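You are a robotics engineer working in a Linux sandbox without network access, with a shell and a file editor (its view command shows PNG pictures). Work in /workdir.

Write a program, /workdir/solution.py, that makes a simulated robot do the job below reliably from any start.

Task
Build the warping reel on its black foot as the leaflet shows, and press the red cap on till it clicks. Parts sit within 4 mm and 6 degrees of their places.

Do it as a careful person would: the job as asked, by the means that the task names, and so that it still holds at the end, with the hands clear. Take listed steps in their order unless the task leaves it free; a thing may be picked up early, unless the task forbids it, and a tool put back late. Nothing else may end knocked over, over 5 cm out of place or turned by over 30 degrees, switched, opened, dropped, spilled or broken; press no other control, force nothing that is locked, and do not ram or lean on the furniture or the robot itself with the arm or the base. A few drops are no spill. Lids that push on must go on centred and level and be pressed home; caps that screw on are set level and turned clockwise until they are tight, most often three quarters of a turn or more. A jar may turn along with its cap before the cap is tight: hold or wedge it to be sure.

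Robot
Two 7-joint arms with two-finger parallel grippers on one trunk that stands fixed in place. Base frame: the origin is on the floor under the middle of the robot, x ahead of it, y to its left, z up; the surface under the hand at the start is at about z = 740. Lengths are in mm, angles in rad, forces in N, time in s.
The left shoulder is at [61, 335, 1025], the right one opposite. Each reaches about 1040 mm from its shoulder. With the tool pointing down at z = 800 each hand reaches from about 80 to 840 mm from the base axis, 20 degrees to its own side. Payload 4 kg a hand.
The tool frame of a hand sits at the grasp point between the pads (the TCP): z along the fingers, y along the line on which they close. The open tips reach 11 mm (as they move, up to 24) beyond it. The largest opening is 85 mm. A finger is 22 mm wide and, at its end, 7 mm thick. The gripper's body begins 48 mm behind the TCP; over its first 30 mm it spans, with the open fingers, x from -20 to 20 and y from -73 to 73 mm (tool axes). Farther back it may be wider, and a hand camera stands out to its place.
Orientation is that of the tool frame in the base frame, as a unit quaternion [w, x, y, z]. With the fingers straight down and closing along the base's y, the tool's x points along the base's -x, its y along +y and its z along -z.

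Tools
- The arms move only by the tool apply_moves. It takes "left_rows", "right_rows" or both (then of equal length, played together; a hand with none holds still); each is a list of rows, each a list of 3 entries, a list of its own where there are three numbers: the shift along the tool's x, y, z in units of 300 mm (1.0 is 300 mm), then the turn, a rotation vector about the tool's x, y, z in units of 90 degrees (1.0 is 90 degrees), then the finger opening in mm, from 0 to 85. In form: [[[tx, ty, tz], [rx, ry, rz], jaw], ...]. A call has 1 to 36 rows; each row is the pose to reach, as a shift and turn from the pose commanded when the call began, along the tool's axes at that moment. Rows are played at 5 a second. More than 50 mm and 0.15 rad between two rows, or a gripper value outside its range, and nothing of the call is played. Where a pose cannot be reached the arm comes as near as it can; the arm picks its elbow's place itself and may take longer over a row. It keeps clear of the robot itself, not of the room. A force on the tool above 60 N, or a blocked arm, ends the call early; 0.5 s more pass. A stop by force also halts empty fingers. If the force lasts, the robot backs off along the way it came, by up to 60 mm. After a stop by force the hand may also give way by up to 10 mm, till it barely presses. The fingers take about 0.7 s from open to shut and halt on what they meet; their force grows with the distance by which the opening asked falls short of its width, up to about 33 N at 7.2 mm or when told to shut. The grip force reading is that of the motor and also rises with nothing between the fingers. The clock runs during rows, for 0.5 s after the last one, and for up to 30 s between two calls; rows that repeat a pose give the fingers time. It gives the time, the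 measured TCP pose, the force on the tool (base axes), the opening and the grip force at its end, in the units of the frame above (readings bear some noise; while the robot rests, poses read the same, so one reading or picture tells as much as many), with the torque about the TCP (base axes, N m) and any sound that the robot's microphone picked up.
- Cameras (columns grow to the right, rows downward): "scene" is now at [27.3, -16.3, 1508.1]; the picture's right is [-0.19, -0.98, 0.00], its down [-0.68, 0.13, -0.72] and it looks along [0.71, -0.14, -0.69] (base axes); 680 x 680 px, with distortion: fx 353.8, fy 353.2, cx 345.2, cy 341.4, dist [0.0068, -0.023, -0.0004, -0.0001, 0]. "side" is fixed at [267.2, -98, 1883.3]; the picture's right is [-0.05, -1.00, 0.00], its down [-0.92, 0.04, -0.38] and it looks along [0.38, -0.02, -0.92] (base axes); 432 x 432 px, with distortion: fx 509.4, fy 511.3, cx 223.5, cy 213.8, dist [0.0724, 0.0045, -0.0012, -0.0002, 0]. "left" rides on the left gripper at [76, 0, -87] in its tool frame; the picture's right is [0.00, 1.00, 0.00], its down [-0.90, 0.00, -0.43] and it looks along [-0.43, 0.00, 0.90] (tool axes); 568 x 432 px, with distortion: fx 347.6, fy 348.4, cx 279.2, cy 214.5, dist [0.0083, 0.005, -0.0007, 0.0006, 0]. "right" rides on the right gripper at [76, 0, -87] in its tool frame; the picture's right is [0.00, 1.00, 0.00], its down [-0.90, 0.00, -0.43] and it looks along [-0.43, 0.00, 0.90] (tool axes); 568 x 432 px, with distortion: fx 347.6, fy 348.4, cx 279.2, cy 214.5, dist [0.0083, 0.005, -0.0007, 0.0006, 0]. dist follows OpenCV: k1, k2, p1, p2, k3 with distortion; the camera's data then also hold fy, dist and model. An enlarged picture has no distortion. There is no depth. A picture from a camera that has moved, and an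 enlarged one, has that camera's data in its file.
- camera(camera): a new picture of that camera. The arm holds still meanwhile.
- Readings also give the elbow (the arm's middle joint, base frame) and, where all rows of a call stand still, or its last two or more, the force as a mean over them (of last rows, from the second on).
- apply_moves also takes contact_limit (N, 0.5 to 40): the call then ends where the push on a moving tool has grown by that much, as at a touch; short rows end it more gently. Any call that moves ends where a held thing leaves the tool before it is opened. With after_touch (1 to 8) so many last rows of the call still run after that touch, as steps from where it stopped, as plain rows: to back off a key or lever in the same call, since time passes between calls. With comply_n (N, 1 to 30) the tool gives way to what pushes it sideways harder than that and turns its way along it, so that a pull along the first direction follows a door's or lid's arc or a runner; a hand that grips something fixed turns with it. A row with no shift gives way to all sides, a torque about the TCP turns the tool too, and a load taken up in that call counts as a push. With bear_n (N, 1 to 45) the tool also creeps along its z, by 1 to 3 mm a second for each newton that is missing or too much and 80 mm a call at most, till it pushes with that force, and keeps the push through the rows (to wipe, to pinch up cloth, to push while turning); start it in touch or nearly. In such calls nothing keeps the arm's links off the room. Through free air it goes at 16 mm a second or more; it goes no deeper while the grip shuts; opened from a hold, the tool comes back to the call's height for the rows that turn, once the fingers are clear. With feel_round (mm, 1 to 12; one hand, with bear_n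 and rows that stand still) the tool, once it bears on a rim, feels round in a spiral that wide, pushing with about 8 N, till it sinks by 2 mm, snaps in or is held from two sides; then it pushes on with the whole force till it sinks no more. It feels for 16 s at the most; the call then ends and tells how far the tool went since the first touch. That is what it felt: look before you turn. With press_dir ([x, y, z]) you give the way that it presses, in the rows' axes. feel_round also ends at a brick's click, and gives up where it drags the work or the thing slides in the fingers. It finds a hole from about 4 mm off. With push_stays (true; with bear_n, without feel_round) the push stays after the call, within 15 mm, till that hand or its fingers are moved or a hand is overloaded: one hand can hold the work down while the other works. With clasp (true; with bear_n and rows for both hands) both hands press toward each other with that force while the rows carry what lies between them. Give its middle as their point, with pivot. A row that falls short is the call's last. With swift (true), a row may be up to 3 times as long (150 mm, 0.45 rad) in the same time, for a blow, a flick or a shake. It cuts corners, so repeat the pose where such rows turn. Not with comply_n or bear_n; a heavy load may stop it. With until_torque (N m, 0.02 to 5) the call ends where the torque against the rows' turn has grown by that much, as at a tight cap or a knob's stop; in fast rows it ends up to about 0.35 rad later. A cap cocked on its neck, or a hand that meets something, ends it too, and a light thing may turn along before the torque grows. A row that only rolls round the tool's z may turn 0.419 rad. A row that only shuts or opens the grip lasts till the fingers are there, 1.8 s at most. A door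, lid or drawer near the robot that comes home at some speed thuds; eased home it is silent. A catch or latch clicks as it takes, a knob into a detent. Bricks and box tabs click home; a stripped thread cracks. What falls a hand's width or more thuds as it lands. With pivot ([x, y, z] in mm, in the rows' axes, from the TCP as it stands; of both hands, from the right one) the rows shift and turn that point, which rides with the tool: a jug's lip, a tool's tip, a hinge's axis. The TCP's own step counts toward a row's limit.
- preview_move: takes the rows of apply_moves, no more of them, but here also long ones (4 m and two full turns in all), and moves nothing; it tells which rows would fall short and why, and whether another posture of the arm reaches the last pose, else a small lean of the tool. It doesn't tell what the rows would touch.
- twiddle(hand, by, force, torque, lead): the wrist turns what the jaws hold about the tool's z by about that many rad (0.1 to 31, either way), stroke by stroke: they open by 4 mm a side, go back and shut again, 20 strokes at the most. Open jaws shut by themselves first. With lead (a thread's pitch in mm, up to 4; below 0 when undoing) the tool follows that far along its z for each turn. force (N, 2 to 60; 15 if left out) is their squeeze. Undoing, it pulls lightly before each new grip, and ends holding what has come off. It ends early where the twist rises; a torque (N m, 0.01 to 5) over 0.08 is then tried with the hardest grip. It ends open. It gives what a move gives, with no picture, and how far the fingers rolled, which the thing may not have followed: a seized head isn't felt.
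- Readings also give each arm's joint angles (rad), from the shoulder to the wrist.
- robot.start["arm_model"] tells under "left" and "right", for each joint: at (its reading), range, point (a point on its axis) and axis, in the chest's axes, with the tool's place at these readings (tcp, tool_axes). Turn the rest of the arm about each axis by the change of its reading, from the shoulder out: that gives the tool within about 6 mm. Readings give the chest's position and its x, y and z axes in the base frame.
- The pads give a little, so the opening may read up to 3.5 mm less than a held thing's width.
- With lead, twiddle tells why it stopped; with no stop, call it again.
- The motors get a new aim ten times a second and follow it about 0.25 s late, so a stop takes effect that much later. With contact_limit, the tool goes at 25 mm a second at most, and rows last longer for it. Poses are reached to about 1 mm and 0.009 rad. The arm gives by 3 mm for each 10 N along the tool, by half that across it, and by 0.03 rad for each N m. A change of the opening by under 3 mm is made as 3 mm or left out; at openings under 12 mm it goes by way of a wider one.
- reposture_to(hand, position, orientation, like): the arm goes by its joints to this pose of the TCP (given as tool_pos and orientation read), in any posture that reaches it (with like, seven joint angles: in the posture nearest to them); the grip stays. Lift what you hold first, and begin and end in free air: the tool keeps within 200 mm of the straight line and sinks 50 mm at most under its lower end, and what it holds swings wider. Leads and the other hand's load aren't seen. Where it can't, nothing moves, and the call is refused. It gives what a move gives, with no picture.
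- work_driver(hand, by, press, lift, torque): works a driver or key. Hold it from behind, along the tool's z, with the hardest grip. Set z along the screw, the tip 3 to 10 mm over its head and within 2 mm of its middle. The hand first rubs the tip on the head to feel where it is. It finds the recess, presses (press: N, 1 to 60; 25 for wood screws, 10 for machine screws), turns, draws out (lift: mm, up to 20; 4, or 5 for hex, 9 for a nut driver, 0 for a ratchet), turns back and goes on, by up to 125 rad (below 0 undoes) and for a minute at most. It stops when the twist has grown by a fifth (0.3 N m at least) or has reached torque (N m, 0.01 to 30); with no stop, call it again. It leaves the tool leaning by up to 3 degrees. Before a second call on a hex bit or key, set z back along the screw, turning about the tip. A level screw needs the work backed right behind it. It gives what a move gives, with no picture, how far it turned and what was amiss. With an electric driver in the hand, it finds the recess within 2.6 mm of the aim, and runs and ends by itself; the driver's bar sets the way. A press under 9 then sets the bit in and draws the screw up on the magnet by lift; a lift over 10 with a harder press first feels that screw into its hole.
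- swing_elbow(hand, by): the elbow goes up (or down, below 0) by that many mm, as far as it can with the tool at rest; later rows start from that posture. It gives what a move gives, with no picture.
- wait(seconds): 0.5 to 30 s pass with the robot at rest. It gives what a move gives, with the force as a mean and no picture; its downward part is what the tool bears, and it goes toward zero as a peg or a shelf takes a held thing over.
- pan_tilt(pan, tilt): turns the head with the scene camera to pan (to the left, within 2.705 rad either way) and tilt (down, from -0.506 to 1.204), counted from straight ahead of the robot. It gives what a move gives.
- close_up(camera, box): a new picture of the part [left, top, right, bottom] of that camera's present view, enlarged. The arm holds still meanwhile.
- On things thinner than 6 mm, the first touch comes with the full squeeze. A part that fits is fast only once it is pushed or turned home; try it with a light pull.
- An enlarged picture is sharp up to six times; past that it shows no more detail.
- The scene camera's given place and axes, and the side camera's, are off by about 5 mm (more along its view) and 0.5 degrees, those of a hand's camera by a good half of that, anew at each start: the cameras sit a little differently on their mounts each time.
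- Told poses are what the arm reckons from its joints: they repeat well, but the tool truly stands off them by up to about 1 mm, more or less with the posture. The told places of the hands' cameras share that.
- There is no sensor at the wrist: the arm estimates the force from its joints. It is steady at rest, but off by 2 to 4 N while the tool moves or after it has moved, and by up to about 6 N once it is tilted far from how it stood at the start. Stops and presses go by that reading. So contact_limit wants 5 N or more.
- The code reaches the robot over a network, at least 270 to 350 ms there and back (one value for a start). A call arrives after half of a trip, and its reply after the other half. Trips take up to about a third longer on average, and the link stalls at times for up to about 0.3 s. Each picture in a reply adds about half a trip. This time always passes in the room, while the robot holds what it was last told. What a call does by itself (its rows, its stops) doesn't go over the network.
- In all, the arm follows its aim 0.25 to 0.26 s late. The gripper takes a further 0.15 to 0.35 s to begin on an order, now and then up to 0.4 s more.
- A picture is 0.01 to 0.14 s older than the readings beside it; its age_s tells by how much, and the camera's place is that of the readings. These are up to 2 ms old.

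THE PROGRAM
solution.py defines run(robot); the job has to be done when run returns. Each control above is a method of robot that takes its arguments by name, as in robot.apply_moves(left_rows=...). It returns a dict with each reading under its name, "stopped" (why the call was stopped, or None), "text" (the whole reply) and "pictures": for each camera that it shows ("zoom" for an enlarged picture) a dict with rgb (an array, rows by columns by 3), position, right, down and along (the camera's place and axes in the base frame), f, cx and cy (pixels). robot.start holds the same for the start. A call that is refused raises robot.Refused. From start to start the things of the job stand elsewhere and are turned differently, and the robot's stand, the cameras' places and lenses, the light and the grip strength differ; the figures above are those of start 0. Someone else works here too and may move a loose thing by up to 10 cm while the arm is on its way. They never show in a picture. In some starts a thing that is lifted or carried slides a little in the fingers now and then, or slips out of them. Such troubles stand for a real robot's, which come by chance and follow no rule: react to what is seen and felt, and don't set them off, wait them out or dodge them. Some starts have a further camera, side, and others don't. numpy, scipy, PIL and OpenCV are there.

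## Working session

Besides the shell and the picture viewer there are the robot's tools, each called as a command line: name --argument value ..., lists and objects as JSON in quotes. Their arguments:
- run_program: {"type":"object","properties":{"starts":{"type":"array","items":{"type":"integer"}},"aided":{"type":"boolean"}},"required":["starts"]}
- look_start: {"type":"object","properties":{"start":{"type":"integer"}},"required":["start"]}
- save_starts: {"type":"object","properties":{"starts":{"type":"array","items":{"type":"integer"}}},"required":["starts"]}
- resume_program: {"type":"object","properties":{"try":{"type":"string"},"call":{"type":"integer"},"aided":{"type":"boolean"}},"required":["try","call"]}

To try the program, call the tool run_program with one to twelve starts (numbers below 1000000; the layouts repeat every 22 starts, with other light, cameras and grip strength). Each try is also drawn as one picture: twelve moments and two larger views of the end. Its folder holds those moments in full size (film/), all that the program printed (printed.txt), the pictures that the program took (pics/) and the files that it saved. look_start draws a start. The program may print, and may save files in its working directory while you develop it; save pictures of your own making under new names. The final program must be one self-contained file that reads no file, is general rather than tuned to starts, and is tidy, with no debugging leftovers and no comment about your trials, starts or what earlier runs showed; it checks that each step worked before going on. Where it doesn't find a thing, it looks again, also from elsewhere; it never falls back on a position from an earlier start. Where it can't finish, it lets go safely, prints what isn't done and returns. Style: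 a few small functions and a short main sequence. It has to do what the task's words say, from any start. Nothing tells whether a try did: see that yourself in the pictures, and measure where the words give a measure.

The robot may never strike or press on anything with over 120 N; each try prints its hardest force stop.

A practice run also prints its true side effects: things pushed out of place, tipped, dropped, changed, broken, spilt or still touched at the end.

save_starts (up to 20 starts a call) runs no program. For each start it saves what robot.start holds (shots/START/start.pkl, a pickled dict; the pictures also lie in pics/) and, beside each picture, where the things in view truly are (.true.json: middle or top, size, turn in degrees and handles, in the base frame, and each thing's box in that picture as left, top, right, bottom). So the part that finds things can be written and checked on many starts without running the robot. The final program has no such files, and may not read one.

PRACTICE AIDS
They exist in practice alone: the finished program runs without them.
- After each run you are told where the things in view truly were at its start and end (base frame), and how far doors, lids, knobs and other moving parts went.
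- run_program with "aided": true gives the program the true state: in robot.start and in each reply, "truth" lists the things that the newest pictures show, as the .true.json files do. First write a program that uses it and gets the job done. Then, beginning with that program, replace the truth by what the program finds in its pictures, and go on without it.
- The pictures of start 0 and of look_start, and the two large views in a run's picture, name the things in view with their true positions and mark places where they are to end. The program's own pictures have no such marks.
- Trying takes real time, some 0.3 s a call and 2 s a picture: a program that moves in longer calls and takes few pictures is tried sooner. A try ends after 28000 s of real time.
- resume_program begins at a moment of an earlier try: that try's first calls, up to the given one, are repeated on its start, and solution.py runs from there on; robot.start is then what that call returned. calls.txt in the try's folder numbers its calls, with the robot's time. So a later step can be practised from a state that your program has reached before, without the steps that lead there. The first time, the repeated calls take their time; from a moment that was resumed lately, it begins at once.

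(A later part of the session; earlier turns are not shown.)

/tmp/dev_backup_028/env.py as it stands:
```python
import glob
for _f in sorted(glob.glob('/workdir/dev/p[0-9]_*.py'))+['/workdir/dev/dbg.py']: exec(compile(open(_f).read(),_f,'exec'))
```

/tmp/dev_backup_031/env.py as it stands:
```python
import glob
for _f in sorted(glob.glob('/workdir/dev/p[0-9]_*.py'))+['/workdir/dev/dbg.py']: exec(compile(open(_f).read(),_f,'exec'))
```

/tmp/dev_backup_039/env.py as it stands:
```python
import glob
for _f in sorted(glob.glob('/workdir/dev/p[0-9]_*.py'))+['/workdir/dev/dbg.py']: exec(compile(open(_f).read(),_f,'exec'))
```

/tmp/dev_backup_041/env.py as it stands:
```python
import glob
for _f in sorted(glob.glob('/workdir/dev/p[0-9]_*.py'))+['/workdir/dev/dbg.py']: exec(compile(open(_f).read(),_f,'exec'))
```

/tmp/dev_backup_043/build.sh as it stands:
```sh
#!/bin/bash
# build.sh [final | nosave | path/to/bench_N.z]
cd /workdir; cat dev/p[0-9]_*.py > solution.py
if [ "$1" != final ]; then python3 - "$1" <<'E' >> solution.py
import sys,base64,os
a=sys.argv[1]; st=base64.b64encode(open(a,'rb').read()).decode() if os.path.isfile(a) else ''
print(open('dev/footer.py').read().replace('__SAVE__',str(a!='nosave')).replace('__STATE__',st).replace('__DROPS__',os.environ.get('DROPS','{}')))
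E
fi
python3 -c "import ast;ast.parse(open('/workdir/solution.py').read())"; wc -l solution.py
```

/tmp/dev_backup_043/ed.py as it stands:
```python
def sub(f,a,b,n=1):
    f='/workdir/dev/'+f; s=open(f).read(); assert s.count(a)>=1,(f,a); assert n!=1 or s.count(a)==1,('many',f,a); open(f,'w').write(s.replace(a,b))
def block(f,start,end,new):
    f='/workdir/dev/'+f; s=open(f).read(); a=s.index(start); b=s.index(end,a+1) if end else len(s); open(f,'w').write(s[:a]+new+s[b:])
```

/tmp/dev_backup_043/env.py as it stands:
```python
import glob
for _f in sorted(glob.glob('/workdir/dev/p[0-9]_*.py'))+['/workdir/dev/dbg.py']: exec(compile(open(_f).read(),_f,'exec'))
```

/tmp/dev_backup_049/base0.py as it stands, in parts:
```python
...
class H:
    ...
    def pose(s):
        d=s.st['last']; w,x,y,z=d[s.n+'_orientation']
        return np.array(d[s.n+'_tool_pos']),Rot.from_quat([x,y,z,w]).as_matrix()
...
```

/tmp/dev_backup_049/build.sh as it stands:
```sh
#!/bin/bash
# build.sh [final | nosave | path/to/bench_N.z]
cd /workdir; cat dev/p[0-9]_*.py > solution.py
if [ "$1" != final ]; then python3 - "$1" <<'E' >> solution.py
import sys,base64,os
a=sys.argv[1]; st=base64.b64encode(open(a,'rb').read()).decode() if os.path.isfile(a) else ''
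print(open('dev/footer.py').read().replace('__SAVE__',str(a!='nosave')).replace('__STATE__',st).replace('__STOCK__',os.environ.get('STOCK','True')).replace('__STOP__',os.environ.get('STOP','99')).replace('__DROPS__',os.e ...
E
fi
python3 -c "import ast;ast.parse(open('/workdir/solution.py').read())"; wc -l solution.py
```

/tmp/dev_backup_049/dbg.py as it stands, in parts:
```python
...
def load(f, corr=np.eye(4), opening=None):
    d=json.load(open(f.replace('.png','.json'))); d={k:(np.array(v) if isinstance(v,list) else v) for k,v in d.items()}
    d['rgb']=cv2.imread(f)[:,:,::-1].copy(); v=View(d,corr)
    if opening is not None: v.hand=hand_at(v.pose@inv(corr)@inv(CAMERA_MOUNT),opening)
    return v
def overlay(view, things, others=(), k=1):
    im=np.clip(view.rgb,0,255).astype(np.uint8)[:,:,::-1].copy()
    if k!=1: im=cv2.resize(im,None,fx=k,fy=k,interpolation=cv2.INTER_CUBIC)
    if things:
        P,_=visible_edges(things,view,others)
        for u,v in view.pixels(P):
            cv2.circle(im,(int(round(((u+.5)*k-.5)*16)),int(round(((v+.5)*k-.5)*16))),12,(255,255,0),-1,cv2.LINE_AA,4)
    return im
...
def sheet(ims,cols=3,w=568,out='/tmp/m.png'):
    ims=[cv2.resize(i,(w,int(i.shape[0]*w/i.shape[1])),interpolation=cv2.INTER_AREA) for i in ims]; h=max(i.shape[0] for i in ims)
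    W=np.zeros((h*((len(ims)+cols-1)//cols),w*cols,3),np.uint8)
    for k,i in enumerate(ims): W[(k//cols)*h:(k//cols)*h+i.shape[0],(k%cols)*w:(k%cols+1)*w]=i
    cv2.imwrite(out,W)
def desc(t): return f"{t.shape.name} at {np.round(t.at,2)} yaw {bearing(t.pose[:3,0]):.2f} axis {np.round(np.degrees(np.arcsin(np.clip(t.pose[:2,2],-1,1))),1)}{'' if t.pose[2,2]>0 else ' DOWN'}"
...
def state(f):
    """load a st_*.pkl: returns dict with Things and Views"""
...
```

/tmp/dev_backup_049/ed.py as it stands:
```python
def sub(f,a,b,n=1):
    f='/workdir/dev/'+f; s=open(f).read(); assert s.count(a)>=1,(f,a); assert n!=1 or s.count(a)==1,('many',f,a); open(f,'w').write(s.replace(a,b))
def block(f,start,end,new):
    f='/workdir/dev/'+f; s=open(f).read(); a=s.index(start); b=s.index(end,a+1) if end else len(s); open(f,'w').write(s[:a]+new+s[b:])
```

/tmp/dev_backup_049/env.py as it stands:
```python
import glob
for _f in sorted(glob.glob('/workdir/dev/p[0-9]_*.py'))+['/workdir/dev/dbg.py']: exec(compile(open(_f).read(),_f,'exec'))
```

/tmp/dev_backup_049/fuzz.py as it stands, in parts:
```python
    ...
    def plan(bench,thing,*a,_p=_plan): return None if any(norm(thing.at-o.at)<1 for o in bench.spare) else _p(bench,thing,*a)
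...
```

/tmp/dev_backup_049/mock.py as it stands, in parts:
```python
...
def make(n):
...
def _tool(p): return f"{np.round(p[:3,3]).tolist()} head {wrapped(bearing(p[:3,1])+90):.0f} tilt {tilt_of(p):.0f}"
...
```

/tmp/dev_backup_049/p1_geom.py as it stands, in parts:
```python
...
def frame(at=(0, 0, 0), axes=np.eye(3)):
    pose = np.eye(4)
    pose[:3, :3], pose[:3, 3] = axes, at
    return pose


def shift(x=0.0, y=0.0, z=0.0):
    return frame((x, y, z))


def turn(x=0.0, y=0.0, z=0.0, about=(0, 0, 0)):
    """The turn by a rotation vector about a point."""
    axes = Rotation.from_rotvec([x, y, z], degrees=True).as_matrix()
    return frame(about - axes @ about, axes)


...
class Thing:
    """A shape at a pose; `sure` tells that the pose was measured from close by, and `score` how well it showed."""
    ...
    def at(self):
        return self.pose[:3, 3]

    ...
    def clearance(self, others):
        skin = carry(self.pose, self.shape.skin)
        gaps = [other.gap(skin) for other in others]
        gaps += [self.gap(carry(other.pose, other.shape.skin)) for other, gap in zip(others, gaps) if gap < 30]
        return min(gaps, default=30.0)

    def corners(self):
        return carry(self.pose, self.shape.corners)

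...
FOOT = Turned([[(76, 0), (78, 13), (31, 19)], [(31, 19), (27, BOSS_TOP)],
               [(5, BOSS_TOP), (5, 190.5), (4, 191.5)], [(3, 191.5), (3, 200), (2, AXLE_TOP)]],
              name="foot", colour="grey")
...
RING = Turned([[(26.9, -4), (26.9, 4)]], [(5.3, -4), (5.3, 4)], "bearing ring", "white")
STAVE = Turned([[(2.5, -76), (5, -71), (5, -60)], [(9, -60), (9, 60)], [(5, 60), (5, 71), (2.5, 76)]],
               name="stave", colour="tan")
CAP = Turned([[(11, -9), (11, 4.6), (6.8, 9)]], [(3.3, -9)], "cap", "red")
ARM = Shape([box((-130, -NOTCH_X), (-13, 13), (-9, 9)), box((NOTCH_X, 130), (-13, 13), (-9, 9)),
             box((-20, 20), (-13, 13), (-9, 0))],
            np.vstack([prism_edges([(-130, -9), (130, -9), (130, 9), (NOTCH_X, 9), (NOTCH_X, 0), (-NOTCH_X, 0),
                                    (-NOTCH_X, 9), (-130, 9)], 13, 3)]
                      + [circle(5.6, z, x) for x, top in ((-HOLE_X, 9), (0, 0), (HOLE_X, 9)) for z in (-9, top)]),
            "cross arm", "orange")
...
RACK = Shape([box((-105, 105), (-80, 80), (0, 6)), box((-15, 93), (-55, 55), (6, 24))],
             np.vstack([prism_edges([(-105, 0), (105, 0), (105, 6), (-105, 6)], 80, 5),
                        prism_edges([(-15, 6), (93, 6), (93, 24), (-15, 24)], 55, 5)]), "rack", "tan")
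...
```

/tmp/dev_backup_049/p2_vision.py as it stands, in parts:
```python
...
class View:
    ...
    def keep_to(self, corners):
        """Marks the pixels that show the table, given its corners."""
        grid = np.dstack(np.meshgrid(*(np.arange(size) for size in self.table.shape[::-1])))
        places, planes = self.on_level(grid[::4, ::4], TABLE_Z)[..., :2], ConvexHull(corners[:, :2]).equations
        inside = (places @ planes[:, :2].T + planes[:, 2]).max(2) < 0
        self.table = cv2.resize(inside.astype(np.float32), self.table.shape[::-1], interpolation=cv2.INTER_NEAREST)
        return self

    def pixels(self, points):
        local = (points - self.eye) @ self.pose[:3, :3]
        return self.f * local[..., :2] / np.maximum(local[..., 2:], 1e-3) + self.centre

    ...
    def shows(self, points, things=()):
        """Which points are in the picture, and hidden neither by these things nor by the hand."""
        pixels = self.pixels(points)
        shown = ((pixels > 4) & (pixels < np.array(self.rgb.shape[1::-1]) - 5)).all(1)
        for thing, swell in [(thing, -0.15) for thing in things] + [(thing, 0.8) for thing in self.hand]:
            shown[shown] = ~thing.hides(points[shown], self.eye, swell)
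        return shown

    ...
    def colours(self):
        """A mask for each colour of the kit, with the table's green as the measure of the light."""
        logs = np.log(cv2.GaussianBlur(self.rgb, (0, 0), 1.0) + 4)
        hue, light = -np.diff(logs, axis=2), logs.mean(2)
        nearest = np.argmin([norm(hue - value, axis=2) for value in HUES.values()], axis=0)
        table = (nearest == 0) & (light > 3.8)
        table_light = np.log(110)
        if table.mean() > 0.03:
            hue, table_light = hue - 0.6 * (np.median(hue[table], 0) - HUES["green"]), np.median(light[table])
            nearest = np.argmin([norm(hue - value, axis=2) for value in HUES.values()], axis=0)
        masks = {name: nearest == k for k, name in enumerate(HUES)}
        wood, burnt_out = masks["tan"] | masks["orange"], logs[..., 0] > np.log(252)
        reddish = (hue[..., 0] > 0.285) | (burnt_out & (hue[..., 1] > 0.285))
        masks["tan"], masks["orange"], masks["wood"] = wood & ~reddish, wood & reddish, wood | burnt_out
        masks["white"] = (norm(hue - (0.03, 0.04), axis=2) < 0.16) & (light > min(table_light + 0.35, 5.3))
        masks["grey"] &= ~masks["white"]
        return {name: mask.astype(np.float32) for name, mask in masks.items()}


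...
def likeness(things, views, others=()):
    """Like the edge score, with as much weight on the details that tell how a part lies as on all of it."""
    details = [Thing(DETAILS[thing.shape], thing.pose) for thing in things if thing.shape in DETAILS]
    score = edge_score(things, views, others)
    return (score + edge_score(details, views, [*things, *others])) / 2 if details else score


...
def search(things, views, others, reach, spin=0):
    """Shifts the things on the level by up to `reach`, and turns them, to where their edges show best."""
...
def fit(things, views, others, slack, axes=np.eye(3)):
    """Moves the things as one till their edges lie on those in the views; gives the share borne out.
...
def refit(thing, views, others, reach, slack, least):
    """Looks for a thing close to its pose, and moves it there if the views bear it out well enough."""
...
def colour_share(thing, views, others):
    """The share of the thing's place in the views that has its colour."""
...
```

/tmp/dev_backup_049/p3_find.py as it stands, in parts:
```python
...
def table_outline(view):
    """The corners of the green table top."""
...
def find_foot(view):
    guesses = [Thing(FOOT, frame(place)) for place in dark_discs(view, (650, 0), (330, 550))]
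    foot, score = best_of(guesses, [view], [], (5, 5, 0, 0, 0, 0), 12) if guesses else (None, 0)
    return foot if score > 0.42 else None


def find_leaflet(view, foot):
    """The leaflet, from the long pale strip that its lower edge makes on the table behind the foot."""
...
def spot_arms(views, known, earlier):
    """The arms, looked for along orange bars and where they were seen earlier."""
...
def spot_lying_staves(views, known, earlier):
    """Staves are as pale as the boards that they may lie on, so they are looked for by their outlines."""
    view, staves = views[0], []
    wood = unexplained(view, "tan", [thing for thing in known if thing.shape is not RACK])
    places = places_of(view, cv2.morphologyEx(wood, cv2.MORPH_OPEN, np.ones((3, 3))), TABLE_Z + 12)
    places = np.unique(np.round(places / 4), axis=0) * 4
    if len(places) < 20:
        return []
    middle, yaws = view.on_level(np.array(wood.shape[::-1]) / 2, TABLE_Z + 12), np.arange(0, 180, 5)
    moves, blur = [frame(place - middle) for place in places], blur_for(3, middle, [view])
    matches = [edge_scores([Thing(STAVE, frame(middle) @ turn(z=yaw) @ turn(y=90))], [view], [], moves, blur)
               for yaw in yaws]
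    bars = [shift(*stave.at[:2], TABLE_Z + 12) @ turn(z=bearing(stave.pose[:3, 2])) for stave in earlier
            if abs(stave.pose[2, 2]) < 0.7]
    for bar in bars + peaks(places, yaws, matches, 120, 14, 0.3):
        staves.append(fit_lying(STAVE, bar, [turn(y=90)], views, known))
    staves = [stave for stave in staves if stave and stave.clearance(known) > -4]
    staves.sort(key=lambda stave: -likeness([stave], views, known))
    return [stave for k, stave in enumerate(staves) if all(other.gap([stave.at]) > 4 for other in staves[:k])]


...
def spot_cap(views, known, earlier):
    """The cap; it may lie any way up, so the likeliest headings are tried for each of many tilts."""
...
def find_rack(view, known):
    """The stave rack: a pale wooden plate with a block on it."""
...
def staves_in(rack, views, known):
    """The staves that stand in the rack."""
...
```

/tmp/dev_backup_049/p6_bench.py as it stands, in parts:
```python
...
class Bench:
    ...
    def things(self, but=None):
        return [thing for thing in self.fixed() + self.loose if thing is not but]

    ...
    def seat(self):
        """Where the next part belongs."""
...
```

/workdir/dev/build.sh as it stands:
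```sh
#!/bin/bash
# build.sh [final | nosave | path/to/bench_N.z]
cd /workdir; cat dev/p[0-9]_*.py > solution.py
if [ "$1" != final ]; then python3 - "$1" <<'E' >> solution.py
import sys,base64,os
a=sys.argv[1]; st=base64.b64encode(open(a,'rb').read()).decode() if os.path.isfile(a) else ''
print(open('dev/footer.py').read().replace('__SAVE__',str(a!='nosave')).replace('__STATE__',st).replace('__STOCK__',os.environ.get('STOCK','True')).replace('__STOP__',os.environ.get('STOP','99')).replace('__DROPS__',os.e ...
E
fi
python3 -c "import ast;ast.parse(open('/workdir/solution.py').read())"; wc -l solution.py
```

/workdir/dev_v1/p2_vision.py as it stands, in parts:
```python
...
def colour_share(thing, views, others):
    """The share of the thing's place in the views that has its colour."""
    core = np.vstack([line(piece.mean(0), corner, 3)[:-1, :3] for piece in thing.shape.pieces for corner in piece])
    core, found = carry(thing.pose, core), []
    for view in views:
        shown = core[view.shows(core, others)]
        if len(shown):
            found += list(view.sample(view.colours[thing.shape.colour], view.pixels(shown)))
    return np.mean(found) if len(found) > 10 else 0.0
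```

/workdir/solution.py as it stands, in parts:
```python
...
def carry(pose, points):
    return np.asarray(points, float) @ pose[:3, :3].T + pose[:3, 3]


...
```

View /tmp/m.png

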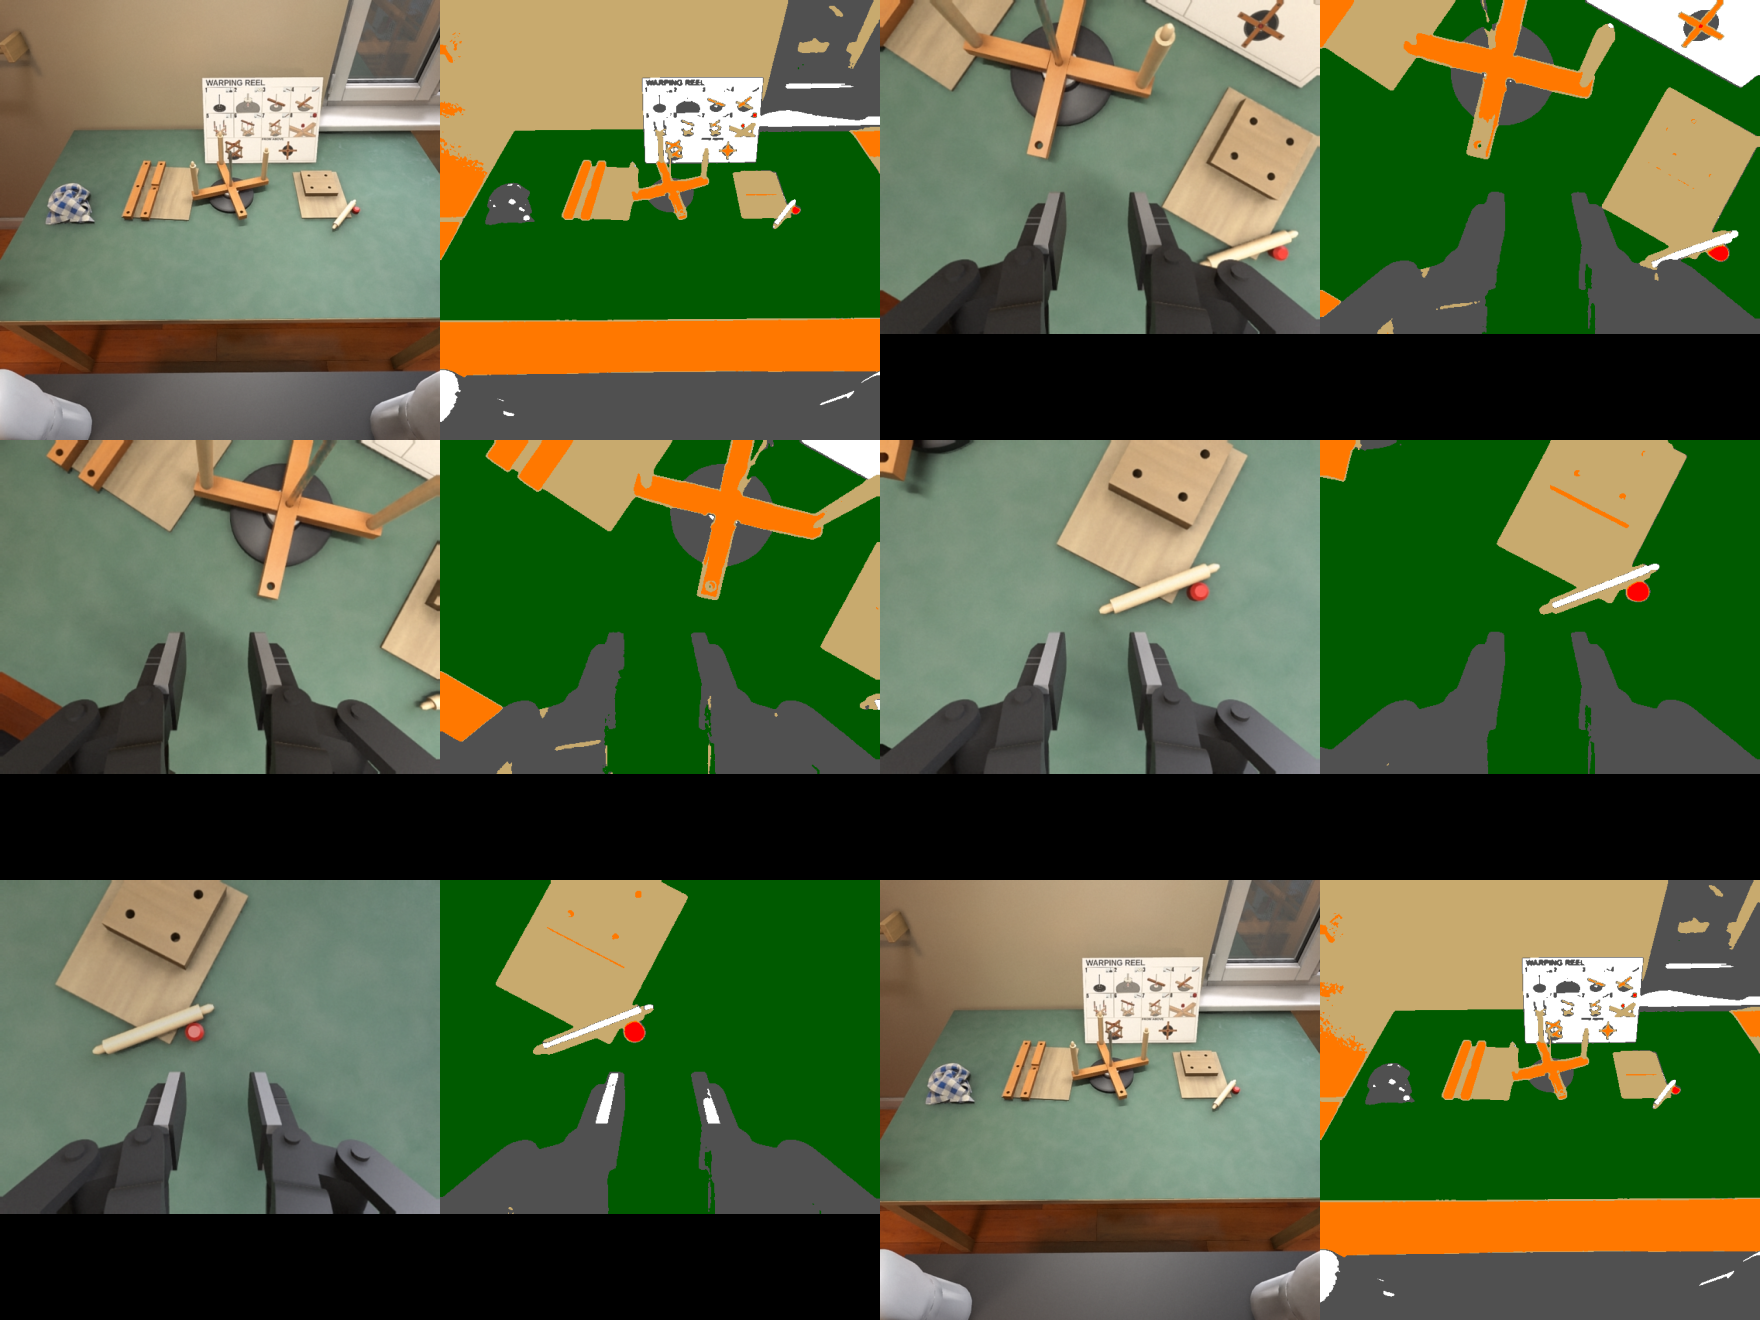

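```bash
cd /workdir; sed -n 130,266p dev/p2_vision.py; cat > /tmp/l2.py <<'E'
import sys; sys.argv=['x']; __name__='m'
exec(open('/workdir/dev/env.py').read())
P='runs/049_start289/pics/'
views=[load(P+f+'.png',opening=31) for f in ('254_right','256_right')]
rack=Thing(RACK,shift(700,-310,740)); cap=Thing(CAP,shift(622,-411,749))
print(refit(rack,views,[],8,(3,3,0,0,0,1),0.5),desc(rack))
st=Thing(STAVE,shift(603,-366,755)@turn(z=-41)@turn(y=90))
for yaw in (-41,-50):
    st=Thing(STAVE,shift(603,-366,755)@turn(z=yaw)@turn(y=90)); search([st],views,[rack,cap],8,3); print(fit([st],views,[rack,cap],(4,4,4,2,2,3)),desc(st),st.pose[:3,2],likeness([st],views,[rack,cap]),colour_share(st,views,[rack,cap]),st.clearance([rack]),st.clearance([cap]))
for known in ([rack],[rack,cap],[rack,Thing(CAP,shift(631,-397,754))]):
    print([ (desc(s),likeness([s],views,known)) for s in spot_lying_staves(views,known,[st])])
E
python3 /tmp/l2.py
```

```text
    """Like the edge score, with as much weight on the details that tell how a part lies as on all of it."""
    details = [Thing(DETAILS[thing.shape], thing.pose) for thing in things if thing.shape in DETAILS]
    score = edge_score(things, views, others)
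    return (score + edge_score(details, views, [*things, *others])) / 2 if details else score


def move_all(things, move):
    for thing in things:
        thing.pose = move @ thing.pose


def blur_for(step, point, views):
    """The blur, in pixels, with which a search in steps of this length misses no edge near a point."""
    scale = max(view.f / norm(point - view.eye) for view in views)
    return float(2 ** np.round(np.log2(max(step * scale * 0.6, 1))))


def search(things, views, others, reach, spin=0):
    """Shifts the things on the level by up to `reach`, and turns them, to where their edges show best."""
    step = max(reach / 10, min(1.5 * norm(things[0].at - view.eye) / view.f for view in views))
    offsets = np.arange(-round(reach / step), round(reach / step) + 1) * step
    turns = {angle: turn(z=angle, about=things[0].at) for angle in np.arange(-spin, spin + 0.1, 1 if reach else 0.5)}
    steps = np.array(list(product(offsets, offsets, turns)))
    moves = [shift(x, y) @ turns[angle] for x, y, angle in steps]
    scores = edge_scores(things, views, others, moves, blur_for(step, things[0].at, views))
    move_all(things, moves[np.argmax(scores - 0.0004 * norm(steps, axis=1))])


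def sway(stave, views, others):
    """Leans a standing stave about its lower peg to where its edges show best."""
    leans = sorted(product(np.arange(-14, 14.1, 0.7), repeat=2), key=norm)[:1200]
    moves = [turn(*lean, about=stave.at - 63 * UP) for lean in leans]
    scores = edge_scores([stave], views, others, moves, blur_for(1.7, stave.at, views))
    move_all([stave], moves[np.argmax(scores)])


def slide(thing, views, others, reach):
    """Shifts a long thing along its length to where its edges show best."""
    along = thing.pose[:3, np.argmax(thing.shape.corners.max(0))]
    moves = [frame(along * way) for way in sorted(range(-reach, reach + 1), key=abs)]
    move_all([thing], moves[np.argmax(edge_scores([thing], views, others, moves))])


def edge_offsets(view, pixels, normals, window):
    """The way along each normal to the nearest clear edge, and how clear it is."""
    steps = np.arange(-2 * window - 1, 2 * window + 1.1, 0.5)
    contrast = view.contrast(pixels[:, None] + steps[:, None] * normals[:, None], normals[:, None], 1.0)
    before, middle, after = contrast[:, :-4], contrast[:, 2:-2], contrast[:, 4:]
    peak = (middle >= contrast[:, 1:-3]) & (middle > contrast[:, 3:-1])
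    clear = peak * middle ** 2 / (middle ** 2 + 0.02 ** 2)
    rows, best = np.arange(len(pixels)), np.argmax(clear * np.exp(-0.5 * (steps[2:-2] / window) ** 2), axis=1)
    before, middle, after = before[rows, best], middle[rows, best], after[rows, best]
    fine = np.clip(0.5 * (after - before) / np.maximum(2 * middle - before - after, 1e-6), -0.5, 0.5)
    return steps[2:-2][best] + fine, clear[rows, best]


def uncontested(pixels, normals, offsets):
    """Which edge points have found an edge that no other edge of the shape lies clearly nearer to."""
    found = pixels + offsets[:, None] * normals
    near = KDTree(pixels).query(found, 6)[1]
    rivals = np.abs(((found[:, None] - pixels[near]) * normals[near]).sum(2))
    alike = np.abs((normals[near] * normals[:, None]).sum(2)) > 0.9
    return ~(alike & (rivals < np.abs(offsets)[:, None] - 1)).any(1)


def fit(things, views, others, slack, axes=np.eye(3)):
    """Moves the things as one till their edges lie on those in the views; gives the share borne out.

    `slack` tells how far their pose may be off: along the three axes, and about them.
    """
    both, moved = np.kron(np.eye(2), axes), np.zeros(6)
    stiffness = both @ np.diag(np.maximum(slack, 1e-3) ** -2) @ both.T
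    for window in (5, 4, 3, 2, 1.5, 1.5):
        pivot, rows, offsets, weights = things[0].at.copy(), [], [], []
        for view in views:
            points, directions = visible_edges(things, view, others)
            if len(points) < 6:
                continue
            pixels, normals = project_edges(view, points, directions)
            offset, clear = edge_offsets(view, pixels, normals, window)
            slope = np.stack([((view.pixels(points + 0.1 * axis) - pixels) * normals).sum(1) * 10
                              for axis in np.eye(3)], axis=1)
            rows.append(np.hstack([slope, np.radians(np.cross(points - pivot, slope))]))
            offsets.append(offset)
            weights.append(clear * uncontested(pixels, normals, offset) * min(1.0, 100 / len(points)))
        if not rows:
            return 0.0
        rows, offsets, weights, step = np.vstack(rows), np.hstack(offsets), np.hstack(weights), np.zeros(6)
        for spread in (window, window * 0.7, window * 0.5, window * 0.5):
            weighted = rows.T * weights / (1 + ((offsets - rows @ step) / spread) ** 2) ** 2
            step = np.linalg.solve(weighted @ rows + stiffness, weighted @ offsets - stiffness @ moved)
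        move_all(things, shift(*step[:3]) @ turn(*step[3:], about=pivot))
        moved += step
    return edge_score(things, views, others)


def refit(thing, views, others, reach, slack, least):
    """Looks for a thing close to its pose, and moves it there if the views bear it out well enough."""
    seen = Thing(thing.shape, thing.pose)
    search([seen], views, others, reach)
    fit([seen], views, others, slack)
    found = likeness([seen], views, others) > least
    if found:
        thing.pose = seen.pose
    return found


def lenient_likeness(things, views, others):
    """The likeness in greatly enlarged views, each of which may be off by a millimetre in its own way."""
    scores = []
    for view in views:
        copies = [Thing(thing.shape, thing.pose) for thing in things]
        search(copies, [view], others, 1)
        scores.append(likeness(copies, [view], others))
    return np.mean(scores)


def best_of(guesses, views, others, slack, reach, judge=likeness, axes=np.eye(3)):
    """Fits each guess, and gives the one that the views bear out best, with its score."""
    for guess in guesses:
        search([guess], views, others, reach)
        fit([guess], views, others, slack, axes)
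    scores = [judge([guess], views, others) for guess in guesses]
    return guesses[np.argmax(scores)], max(scores)


def colour_share(thing, views, others):
    """The share of the thing's place in the views that has its colour."""
    core = np.vstack([line(piece.mean(0), corner, 3)[:-1, :3] for piece in thing.shape.pieces for corner in piece])
    core, found, colour = carry(thing.pose, core), [], "wood" if thing.shape in (ARM, STAVE) else thing.shape.colour
    for view in views:
        shown = core[view.shows(core, others)]
        if len(shown):
            found += list(view.sample(view.colours[colour], view.pixels(shown)))
    return np.mean(found) if len(found) > 10 else 0.0


True rack at [ 705.02 -307.25  740.  ] yaw -0.05 axis [-0.  0.]
0.697021795326489 stave at [ 605.9  -364.45  759.58] yaw 138.44 axis [ 48.4 -41.6] DOWN [ 0.75 -0.66 -0.  ] 0.6588164280716954 0.7045994 4.555906487889317 5.541250154996067
0.4333554450108191 stave at [ 598.61 -371.15  757.16] yaw 132.42 axis [ 40.2 -49.8] DOWN [ 0.65 -0.76 -0.02] 0.4012096167404837 0.71265495 1.698660056140655 -7.993519951168424
[('stave at [ 605.88 -364.48  759.91] yaw 144.45 axis [-48.5  41.5]', np.float64(0.6596155790928326))]
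[('stave at [ 605.88 -364.48  759.91] yaw 144.45 axis [-48.5  41.5]', np.float64(0.6596155790928326))]
[]
```

```bash
cd /workdir; cat dev/mkstate.py; cat > /tmp/l3.py <<'E'
import sys; sys.argv=['x']; __name__='m'
exec(open('/workdir/dev/env.py').read())
P='runs/049_start289/pics/'
head=load(P+'247_zoom.png'); foot=find_foot(head); print(desc(foot)); off=np.array([695,-2,740])-foot.at
eye=head.pose; corr=inv(eye)@frame(off)@eye
for f in ('247_zoom','259_zoom'):
    head=load(P+f+'.png',corr); head.keep_to(table_outline(head)); foot=Thing(FOOT,shift(695,-2,740))
    rack=find_rack(head,[foot]); print(desc(rack))
    cap=spot_cap([head],[foot,rack],[]); print([desc(c) for c in cap])
    st=Thing(STAVE,shift(605.9,-364.45,759.6)@turn(z=-41.5)@turn(y=90)); print('clearance',st.clearance(cap),st.clearance([rack]))
    views=[load(P+f+'.png',opening=31) for f in ('254_right','256_right')]
    refit(rack,views,[],8,(3,3,0,0,0,1),0.5)
    print([ (desc(s)) for s in spot_lying_staves(views,[foot,rack]+cap,[st])])
    print('close cap',[desc(c) for c in spot_cap(views,[foot,rack],[])])
exec(open('/workdir/dev/mock.py').read())
r,b=make(3); b.foot=foot; b.rack=rack
arms=[Thing(ARM,shift(695,-2,783)@turn(z=-74)),Thing(ARM,shift(695,-2,783)@turn(z=16)@turn(x=180))]
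b.built=[Thing(RING,shift(695,-2,770)),*arms]+[Thing(STAVE,shift(*p,852)) for p in ((726,-113),(805,30),(663,108))]
for c in (cap[0].at,(626,-409,749),(631,-397,754)):
    b.loose=[t for t in b.loose if t.shape is ARM and t.at[1]>250]+[st,Thing(CAP,frame(c))]
    for steps in (1,2,3):
        t0=time.time(); m=plan(b,st,b.seat(),steps,b.things(but=st)); print(np.round(c),steps,m and (m[0].name,_tool(st.pose@m[1]),m[2].pose[:3,3]),round(time.time()-t0,1))
        if m: break
E
python3 /tmp/l3.py
```

```text
# mkstate.py START st.pkl survey_st.pkl CALL out.z [hand rise]
exec(open('/workdir/dev/env.py').read())
import sys,zlib
n,st,sv,call,out=sys.argv[1:6]
d=pickle.load(open(st,'rb')); s=state(sv); v=s['views'][0]
start=pickle.load(open(f'/workdir/shots/{n}/start.pkl','rb'))
small=lambda p:{k:(np.zeros(v.shape,np.uint8) if k=='rgb' else v) for k,v in p.items()}
start['pictures']={k:small(p) for k,p in start['pictures'].items()}; start.pop('truth',None)
hp=sorted(glob.glob(os.path.dirname(st)+'/pics/*_scene.json')); hp=[f for f in hp if not os.path.basename(f).startswith('000')][0]
head={k:(np.array(x) if isinstance(x,list) else x) for k,x in json.load(open(hp)).items()}; head['rgb']=np.zeros((680,680,3),np.uint8)
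D=dict(green=np.packbits(v.colours['green']>0),ov=(v.f,v.centre,v.pose,v.rgb.shape),start=start,head=head,hc=pickle.load(open(sv,'rb'))['views'][0][1],table=d['table'],
  **{k:d[k] for k in ('foot','leaflet','rack','built','loose')},hands={k:(None,85,h[3]) for k,h in d['hands'].items()},n=int(call))
if len(sys.argv)>6:
    D['held']=(sys.argv[6],d['thing']+(True,),float(sys.argv[7])); D['loose']=[t for t in D['loose'] if norm(t[1][:3,3]-d['thing'][1][:3,3])>10]
open(out,'wb').write(zlib.compress(pickle.dumps(D))); print(hp,len(D['built']),len(D['loose']))
foot at [682.75   3.27 740.  ] yaw -0.00 axis [ 0. -0.]
rack at [ 712.3  -308.72  740.  ] yaw 0.51 axis [ 0. -0.]
['cap at [ 633.39 -405.76  751.  ] yaw 0.00 axis [0. 0.]']
clearance -4.828695566319664 4.769779132914742
[]
close cap ['cap at [ 625.48 -408.82  753.5 ] yaw 90.29 axis [-2.4 -0.5]']
rack at [ 712.3  -308.75  740.  ] yaw 0.53 axis [ 0. -0.]
['cap at [ 633.35 -405.61  751.  ] yaw 0.00 axis [0. 0.]']
clearance -4.882075148898238 4.766793948545338
[]
close cap ['cap at [ 625.48 -408.82  753.5 ] yaw 90.29 axis [-2.4 -0.5]']
     reposture False [-0.611, 0.09, 0.005, 1.854, -0.03, 0.936, 0.108]
     reposture False [-0.612, 0.09, 0.006, 1.855, -0.03, 0.937, 0.108]Traceback (most recent call last):
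  File "/tmp/l3.py", line 22, in <module>
    t0=time.time(); m=plan(b,st,b.seat(),steps,b.things(but=st)); print(np.round(c),steps,m and (m[0].name,_tool(st.pose@m[1]),m[2].pose[:3,3]),round(time.time()-t0,1))
                      ~~~~^^^^^^^^^^^^^^^^^^^^^^^^^^^^^^^^^^^^^^
  File "/workdir/dev/p7_job.py", line 8, in plan
    tool = best_grip(hand, thing, tools, goal, others, bench.balked)[1]
           ~~~~~~~~~^^^^^^^^^^^^^^^^^^^^^^^^^^^^^^^^^^^^^^^^^^^^^^^^
  File "/workdir/dev/p5_grip.py", line 127, in best_grip
    return cheapest(options, further_cost)
  File "/workdir/dev/p5_grip.py", line 78, in cheapest
    total = cost + further_cost(option)
                   ~~~~~~~~~~~~^^^^^^^^
  File "/workdir/dev/p5_grip.py", line 125, in further_cost
    return onward[alike] + crowding(hand, thing.pose @ tool, width_across(thing.shape, tool) + 13, things, HOVER)
                                                             ~~~~~~~~~~~~^^^^^^^^^^^^^^^^^^^
  File "/workdir/dev/p4_hand.py", line 12, in width_across
    width, height = {RING: (54, 8), ARM: (26, 18), STAVE: (18, 152), CAP: (22, 18)}[shape]
                    ~~~~~~~~~~~~~~~~~~~~~~~~~~~~~~~~~~~~~~~~~~~~~~~~~~~~~~~~~~~~~~~^^^^^^^
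KeyError: <m.Turned object at 0x7fca35106350>
```

```bash
cd /workdir; python3 - <<'E'
exec(open('dev/ed.py').read())
sub('p3_find.py','''    staves = [stave for stave in staves if stave and stave.clearance(known) > -4]
''','''    lookalikes = [thing for thing in known if thing.shape is not CAP]
    staves = [stave for stave in staves if stave and stave.clearance(lookalikes) > -4]
''')
E
sed -i "s#^exec(open('/workdir/dev/mock.py').read())##; s#^exec(open('/workdir/dev/env.py').read())#exec(open('/workdir/dev/mock.py').read().split('Hand.view=')[0]); VERB=0; _tool=lambda p:(np.round(p[:3,3]),round(heading_of(p)),round(tilt_of(p)))#" /tmp/l3.py; sed -i "s#^r,b=make(3); b.foot=foot;#r,b=make(3); b.foot=foot; b.overview=head;#" /tmp/l3.py; time python3 /tmp/l3.py
```

```text
foot at [682.75   3.27 740.  ] yaw -0.00 axis [ 0. -0.]
rack at [ 712.3  -308.72  740.  ] yaw 0.51 axis [ 0. -0.]
['cap at [ 633.39 -405.76  751.  ] yaw 0.00 axis [0. 0.]']
clearance -4.828695566319664 4.769779132914742
['stave at [ 605.87 -364.49  759.9 ] yaw 144.58 axis [-48.5  41.5]']
close cap ['cap at [ 625.48 -408.82  753.5 ] yaw 90.29 axis [-2.4 -0.5]']
rack at [ 712.3  -308.75  740.  ] yaw 0.53 axis [ 0. -0.]
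['cap at [ 633.35 -405.61  751.  ] yaw 0.00 axis [0. 0.]']
clearance -4.882075148898238 4.766793948545338
['stave at [ 605.87 -364.49  759.9 ] yaw 144.58 axis [-48.5  41.5]']
close cap ['cap at [ 625.48 -408.82  753.5 ] yaw 90.29 axis [-2.4 -0.5]']
[ 633. -406.  751.] 1 ('right', (array([ 578., -340.,  778.]), -42, -35), array([583.49, -33.97, 852.  ])) 0.0
[ 626 -409  749] 1 ('right', (array([ 578., -340.,  778.]), -42, -35), array([583.49, -33.97, 852.  ])) 0.0
[ 631 -397  754] 1 ('right', (array([ 578., -340.,  778.]), -42, -35), array([583.49, -33.97, 852.  ])) 0.0
real	0m31.614s
user	0m32.564s
sys	0m0.385s
```

```bash
cd /workdir; nproc; uptime; for d in runs/049_*; do echo $d $(stat -c %y $d/solution.py | cut -c12-19) $(stat -c %y $d/film.png | cut -c12-19) $(ls -tr $d/pics/* | head -1 | xargs stat -c %y | cut -c12-19) $(ls -t $d/pics/* | head -1 | xargs stat -c %y | cut -c12-19); done; for d in runs/042_*; do echo $d $(stat -c %y $d/solution.py | cut -c12-19) $(stat -c %y $d/film.png | cut -c12-19); done
```

```text
2
 19:11:30 up 20:51,  0 users,  load average: 0.63, 0.40, 0.34
runs/049_start289 17:28:41 00:00:00 00:00:00 00:00:00
runs/049_start290 17:29:33 00:00:00 00:00:00 00:00:00
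runs/049_start291 17:29:31 00:00:00 00:00:00 00:00:00
runs/049_start292 17:29:24 00:00:00 00:00:00 00:00:00
runs/049_start293 17:28:44 00:00:00 00:00:00 00:00:00
runs/049_start294 17:30:31 00:00:00 00:00:00 00:00:00
runs/049_start295 17:29:34 00:00:00 00:00:00 00:00:00
runs/049_start296 17:30:26 00:00:00 00:00:00 00:00:00
runs/049_start297 17:28:41 00:00:00 00:00:00 00:00:00
runs/049_start298 17:28:43 00:00:00 00:00:00 00:00:00
runs/049_start299 17:30:35 00:00:00 00:00:00 00:00:00
runs/049_start300 17:30:17 00:00:00 00:00:00 00:00:00
runs/042_start20 13:30:53 00:00:00
runs/042_start21 13:30:03 00:00:00
runs/042_start274 13:30:49 00:00:00
runs/042_start275 13:30:53 00:00:00
runs/042_start276 13:31:43 00:00:00
runs/042_start277 13:30:05 00:00:00
runs/042_start278 13:30:05 00:00:00
runs/042_start279 13:31:45 00:00:00
runs/042_start280 13:30:55 00:00:00
runs/042_start281 13:31:45 00:00:00
runs/042_start282 13:30:00 00:00:00
runs/042_start283 13:31:38 00:00:00
```

```bash
cd /workdir; cat > /tmp/l4.py <<'E'
exec(open('/workdir/dev/env.py').read())
P='runs/049_start289/pics/'
head=load(P+'247_zoom.png'); foot=find_foot(head); off=np.array([695,-2,740])-foot.at
eye=head.pose; corr=inv(eye)@frame(off)@eye
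head=load(P+'247_zoom.png',corr); head.keep_to(table_outline(head)); foot=Thing(FOOT,shift(695,-2,740))
leaf=find_leaflet(head,foot); rack=find_rack(head,[foot])
arms=[Thing(ARM,shift(695,-2,783)@turn(z=-74)),Thing(ARM,shift(695,-2,783)@turn(z=16)@turn(x=180))]
known=[foot,leaf,rack,*arms]+[Thing(STAVE,shift(*p,852)) for p in ((726,-113),(805,30),(663,108))]
known+=spot_arms([head],known,[])+spot_cap([head],known,[])
for s in spot_lying_staves([head],known,[]): print(desc(s),likeness([s],[head],known),colour_share(s,[head],known))
for f in sorted(glob.glob(P+'*_right.png'))[25:70]:
    v=load(f,opening=31); st=Thing(STAVE,shift(605.9,-364.45,759.6)@turn(z=-41.5)@turn(y=90))
    if v.shows(st.corners()).mean()>0.9: search([st],[v],[],8,3); print(os.path.basename(f),round(likeness([st],[v],[]),2),round(colour_share(st,[v],[]),2))
E
python3 /tmp/l4.py
```

```text
stave at [ 619.76 -366.11  752.  ] yaw 138.93 axis [-49.  41.] 0.6579107052129051 0.78024477
299_right.png 0.67 0.99
301_right.png 0.71 0.43
336_right.png 0.59 0.96
338_right.png 0.65 0.52
342_right.png 0.67 0.36
344_right.png 0.62 1.0
351_right.png 0.7 1.0
353_right.png 0.67 0.46
355_right.png 0.66 0.96
370_right.png 0.66 0.45
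400_right.png 0.66 0.3
402_right.png 0.67 0.38
407_right.png 0.66 0.56
409_right.png 0.57 0.47
440_right.png 0.6 0.68
476_right.png 0.68 1.0
478_right.png 0.66 0.4
482_right.png 0.67 0.99
484_right.png 0.57 0.47
```

```bash
cd /workdir; python3 - <<'E'
exec(open('dev/ed.py').read())
sub('p2_vision.py','''        masks["grey"] &= ~masks["white"]
''','''        masks["grey"], masks["pale"] = masks["grey"] & ~masks["white"], masks["wood"] | masks["white"]
''')
sub('p2_vision.py','''    """The share of the thing's place in the views that has its colour."""
''','''    """The share of the thing's place in the views that has its colour; a lying stave's lit top may look white."""
    colour = {ARM: "wood", STAVE: "pale" if abs(thing.pose[2, 2]) < 0.7 else "wood"}.get(thing.shape, thing.shape.colour)
''')
sub('p2_vision.py','''    core, found, colour = carry(thing.pose, core), [], "wood" if thing.shape in (ARM, STAVE) else thing.shape.colour
''','''    core, found = carry(thing.pose, core), []
''')
sub('p2_vision.py','''    colour = {ARM: "wood", STAVE: "pale" if abs(thing.pose[2, 2]) < 0.7 else "wood"}.get(thing.shape, thing.shape.colour)
''','''    lying = abs(thing.pose[2, 2]) < 0.7
    colour = {ARM: "wood", STAVE: "pale" if lying else "wood"}.get(thing.shape, thing.shape.colour)
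''')
E
python3 /tmp/l4.py | tr '\n' ';'; echo; dev/build.sh final; awk 'length>120{print FNR}' solution.py; diff /tmp/solution_049.py solution.py; cp solution.py /tmp/solution_050.py
```

```text
stave at [ 619.76 -366.11  752.  ] yaw 138.93 axis [-49.  41.] 0.6579107052129051 0.97822374;299_right.png 0.67 1.0;301_right.png 0.71 0.98;336_right.png 0.59 0.96;338_right.png 0.65 0.96;342_right.png 0.67 0.96;344_right.png 0.62 1.0;351_right.png 0.7 1.0;353_right.png 0.67 0.97;355_right.png 0.66 1.0;370_right.png 0.66 0.96;400_right.png 0.66 0.98;402_right.png 0.67 0.96;407_right.png 0.66 0.97;409_right.png 0.57 0.95;440_right.png 0.6 0.96;476_right.png 0.68 1.0;478_right.png 0.66 0.97;482_right.png 0.67 0.99;484_right.png 0.57 0.96;
1997 solution.py
378c378
<         masks["grey"] &= ~masks["white"]
---
>         masks["grey"], masks["pale"] = masks["grey"] & ~masks["white"], masks["wood"] | masks["white"]
548c548,550
<     """The share of the thing's place in the views that has its colour."""
---
>     """The share of the thing's place in the views that has its colour; a lying stave's lit top may look white."""
>     lying = abs(thing.pose[2, 2]) < 0.7
>     colour = {ARM: "wood", STAVE: "pale" if lying else "wood"}.get(thing.shape, thing.shape.colour)
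550c552
<     core, found, colour = carry(thing.pose, core), [], "wood" if thing.shape in (ARM, STAVE) else thing.shape.colour
---
>     core, found = carry(thing.pose, core), []
721c723,724
<     staves = [stave for stave in staves if stave and stave.clearance(known) > -4]
---
>     lookalikes = [thing for thing in known if thing.shape is not CAP]
>     staves = [stave for stave in staves if stave and stave.clearance(lookalikes) > -4]
```

```bash
cd /workdir; cat > /tmp/l5.py <<'E'
# lying-stave search on all saved stave scans: old rule against new rule
import sys,importlib.util,numpy as np
def env(f):
    g={'__name__':'m'}; exec(compile(open(f).read(),f,'exec'),g); exec(open('/workdir/dev/dbg.py').read(),g); return g
import glob,time
fs=[f for f in sorted(glob.glob('/workdir/runs/04[3-5]*/st_*_scan_STAVE.pkl'))]
fs=fs[int(sys.argv[1])::2]; E=[env('/tmp/solution_049.py'),env('/tmp/solution_050.py')]; t0=time.time(); n=0
for f in fs:
    if time.time()-t0>150: break
    out=[]
    for g in E:
        d=g['state'](f); known=d['fixed']+[t for t in d['loose'] if t.shape is not g['STAVE']]
        known+=g['staves_in'](d['rack'],d['views'],known) if d['rack'] else []
        out.append([tuple(np.round(s.at).astype(int).tolist()) for s in g['spot_lying_staves'](d['views'],known,[])])
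    n+=1
    if out[0] or out[1]: print(f[14:],'SAME' if out[0]==out[1] else 'DIFF',out)
print(n,'of',len(fs))
E
export OMP_NUM_THREADS=1 OPENBLAS_NUM_THREADS=1; python3 /tmp/l5.py 0 > /tmp/a0.txt 2>&1 & python3 /tmp/l5.py 1 > /tmp/a1.txt 2>&1; wait; cat /tmp/a[01].txt
```

```text
043_start285/st_249_scan_STAVE.pkl SAME [[(656, -406, 780)], [(656, -406, 780)]]
043_start286/st_039_scan_STAVE.pkl DIFF [[], [(590, -351, 752)]]
043_start288/st_007_scan_STAVE.pkl SAME [[(677, -374, 752)], [(677, -374, 752)]]
13 of 102
043_start285/st_261_scan_STAVE.pkl SAME [[(653, 240, 752)], [(653, 240, 752)]]
043_start286/st_029_scan_STAVE.pkl DIFF [[], [(578, -348, 752)]]
043_start288/st_196_scan_STAVE.pkl SAME [[(672, -374, 752)], [(672, -374, 752)]]
14 of 102
```

```bash
cd /workdir; cat > /tmp/l6.py <<'E'
exec(open('/workdir/dev/env.py').read())
ims=[]
for f in ('runs/043_start286/st_029_scan_STAVE.pkl','runs/043_start286/st_039_scan_STAVE.pkl'):
    d=state(f); known=d['fixed']+[t for t in d['loose'] if t.shape is not STAVE]; n=staves_in(d['rack'],d['views'],known); known+=n
    S=spot_lying_staves(d['views'],known,[]); v=d['views'][0]
    print(len(n),[(desc(s),round(likeness([s],d['views'],known),2),colour_share(s,d['views'],known),s.clearance([t for t in known if t.shape is CAP])) for s in S])
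    u=v.pixels(S[0].at)*3; x,y=int(u[0]),int(u[1]); ims+=[overlay(v,T,k=3)[y-200:y+200,max(x-200,0):x+200] for T in ([],S)]
sheet(ims,cols=4,w=400)
E
python3 /tmp/l6.py
```

```text
4 [('stave at [ 577.99 -347.58  752.  ] yaw 82.39 axis [ 7.8 82.2]', np.float64(0.45), np.float32(0.76393086), np.float64(-6.507994249503781))]
4 [('stave at [ 589.99 -350.74  752.  ] yaw 82.05 axis [ 7.8 82.2]', np.float64(0.46), np.float32(0.76088834), np.float64(-6.507994273248983))]
```

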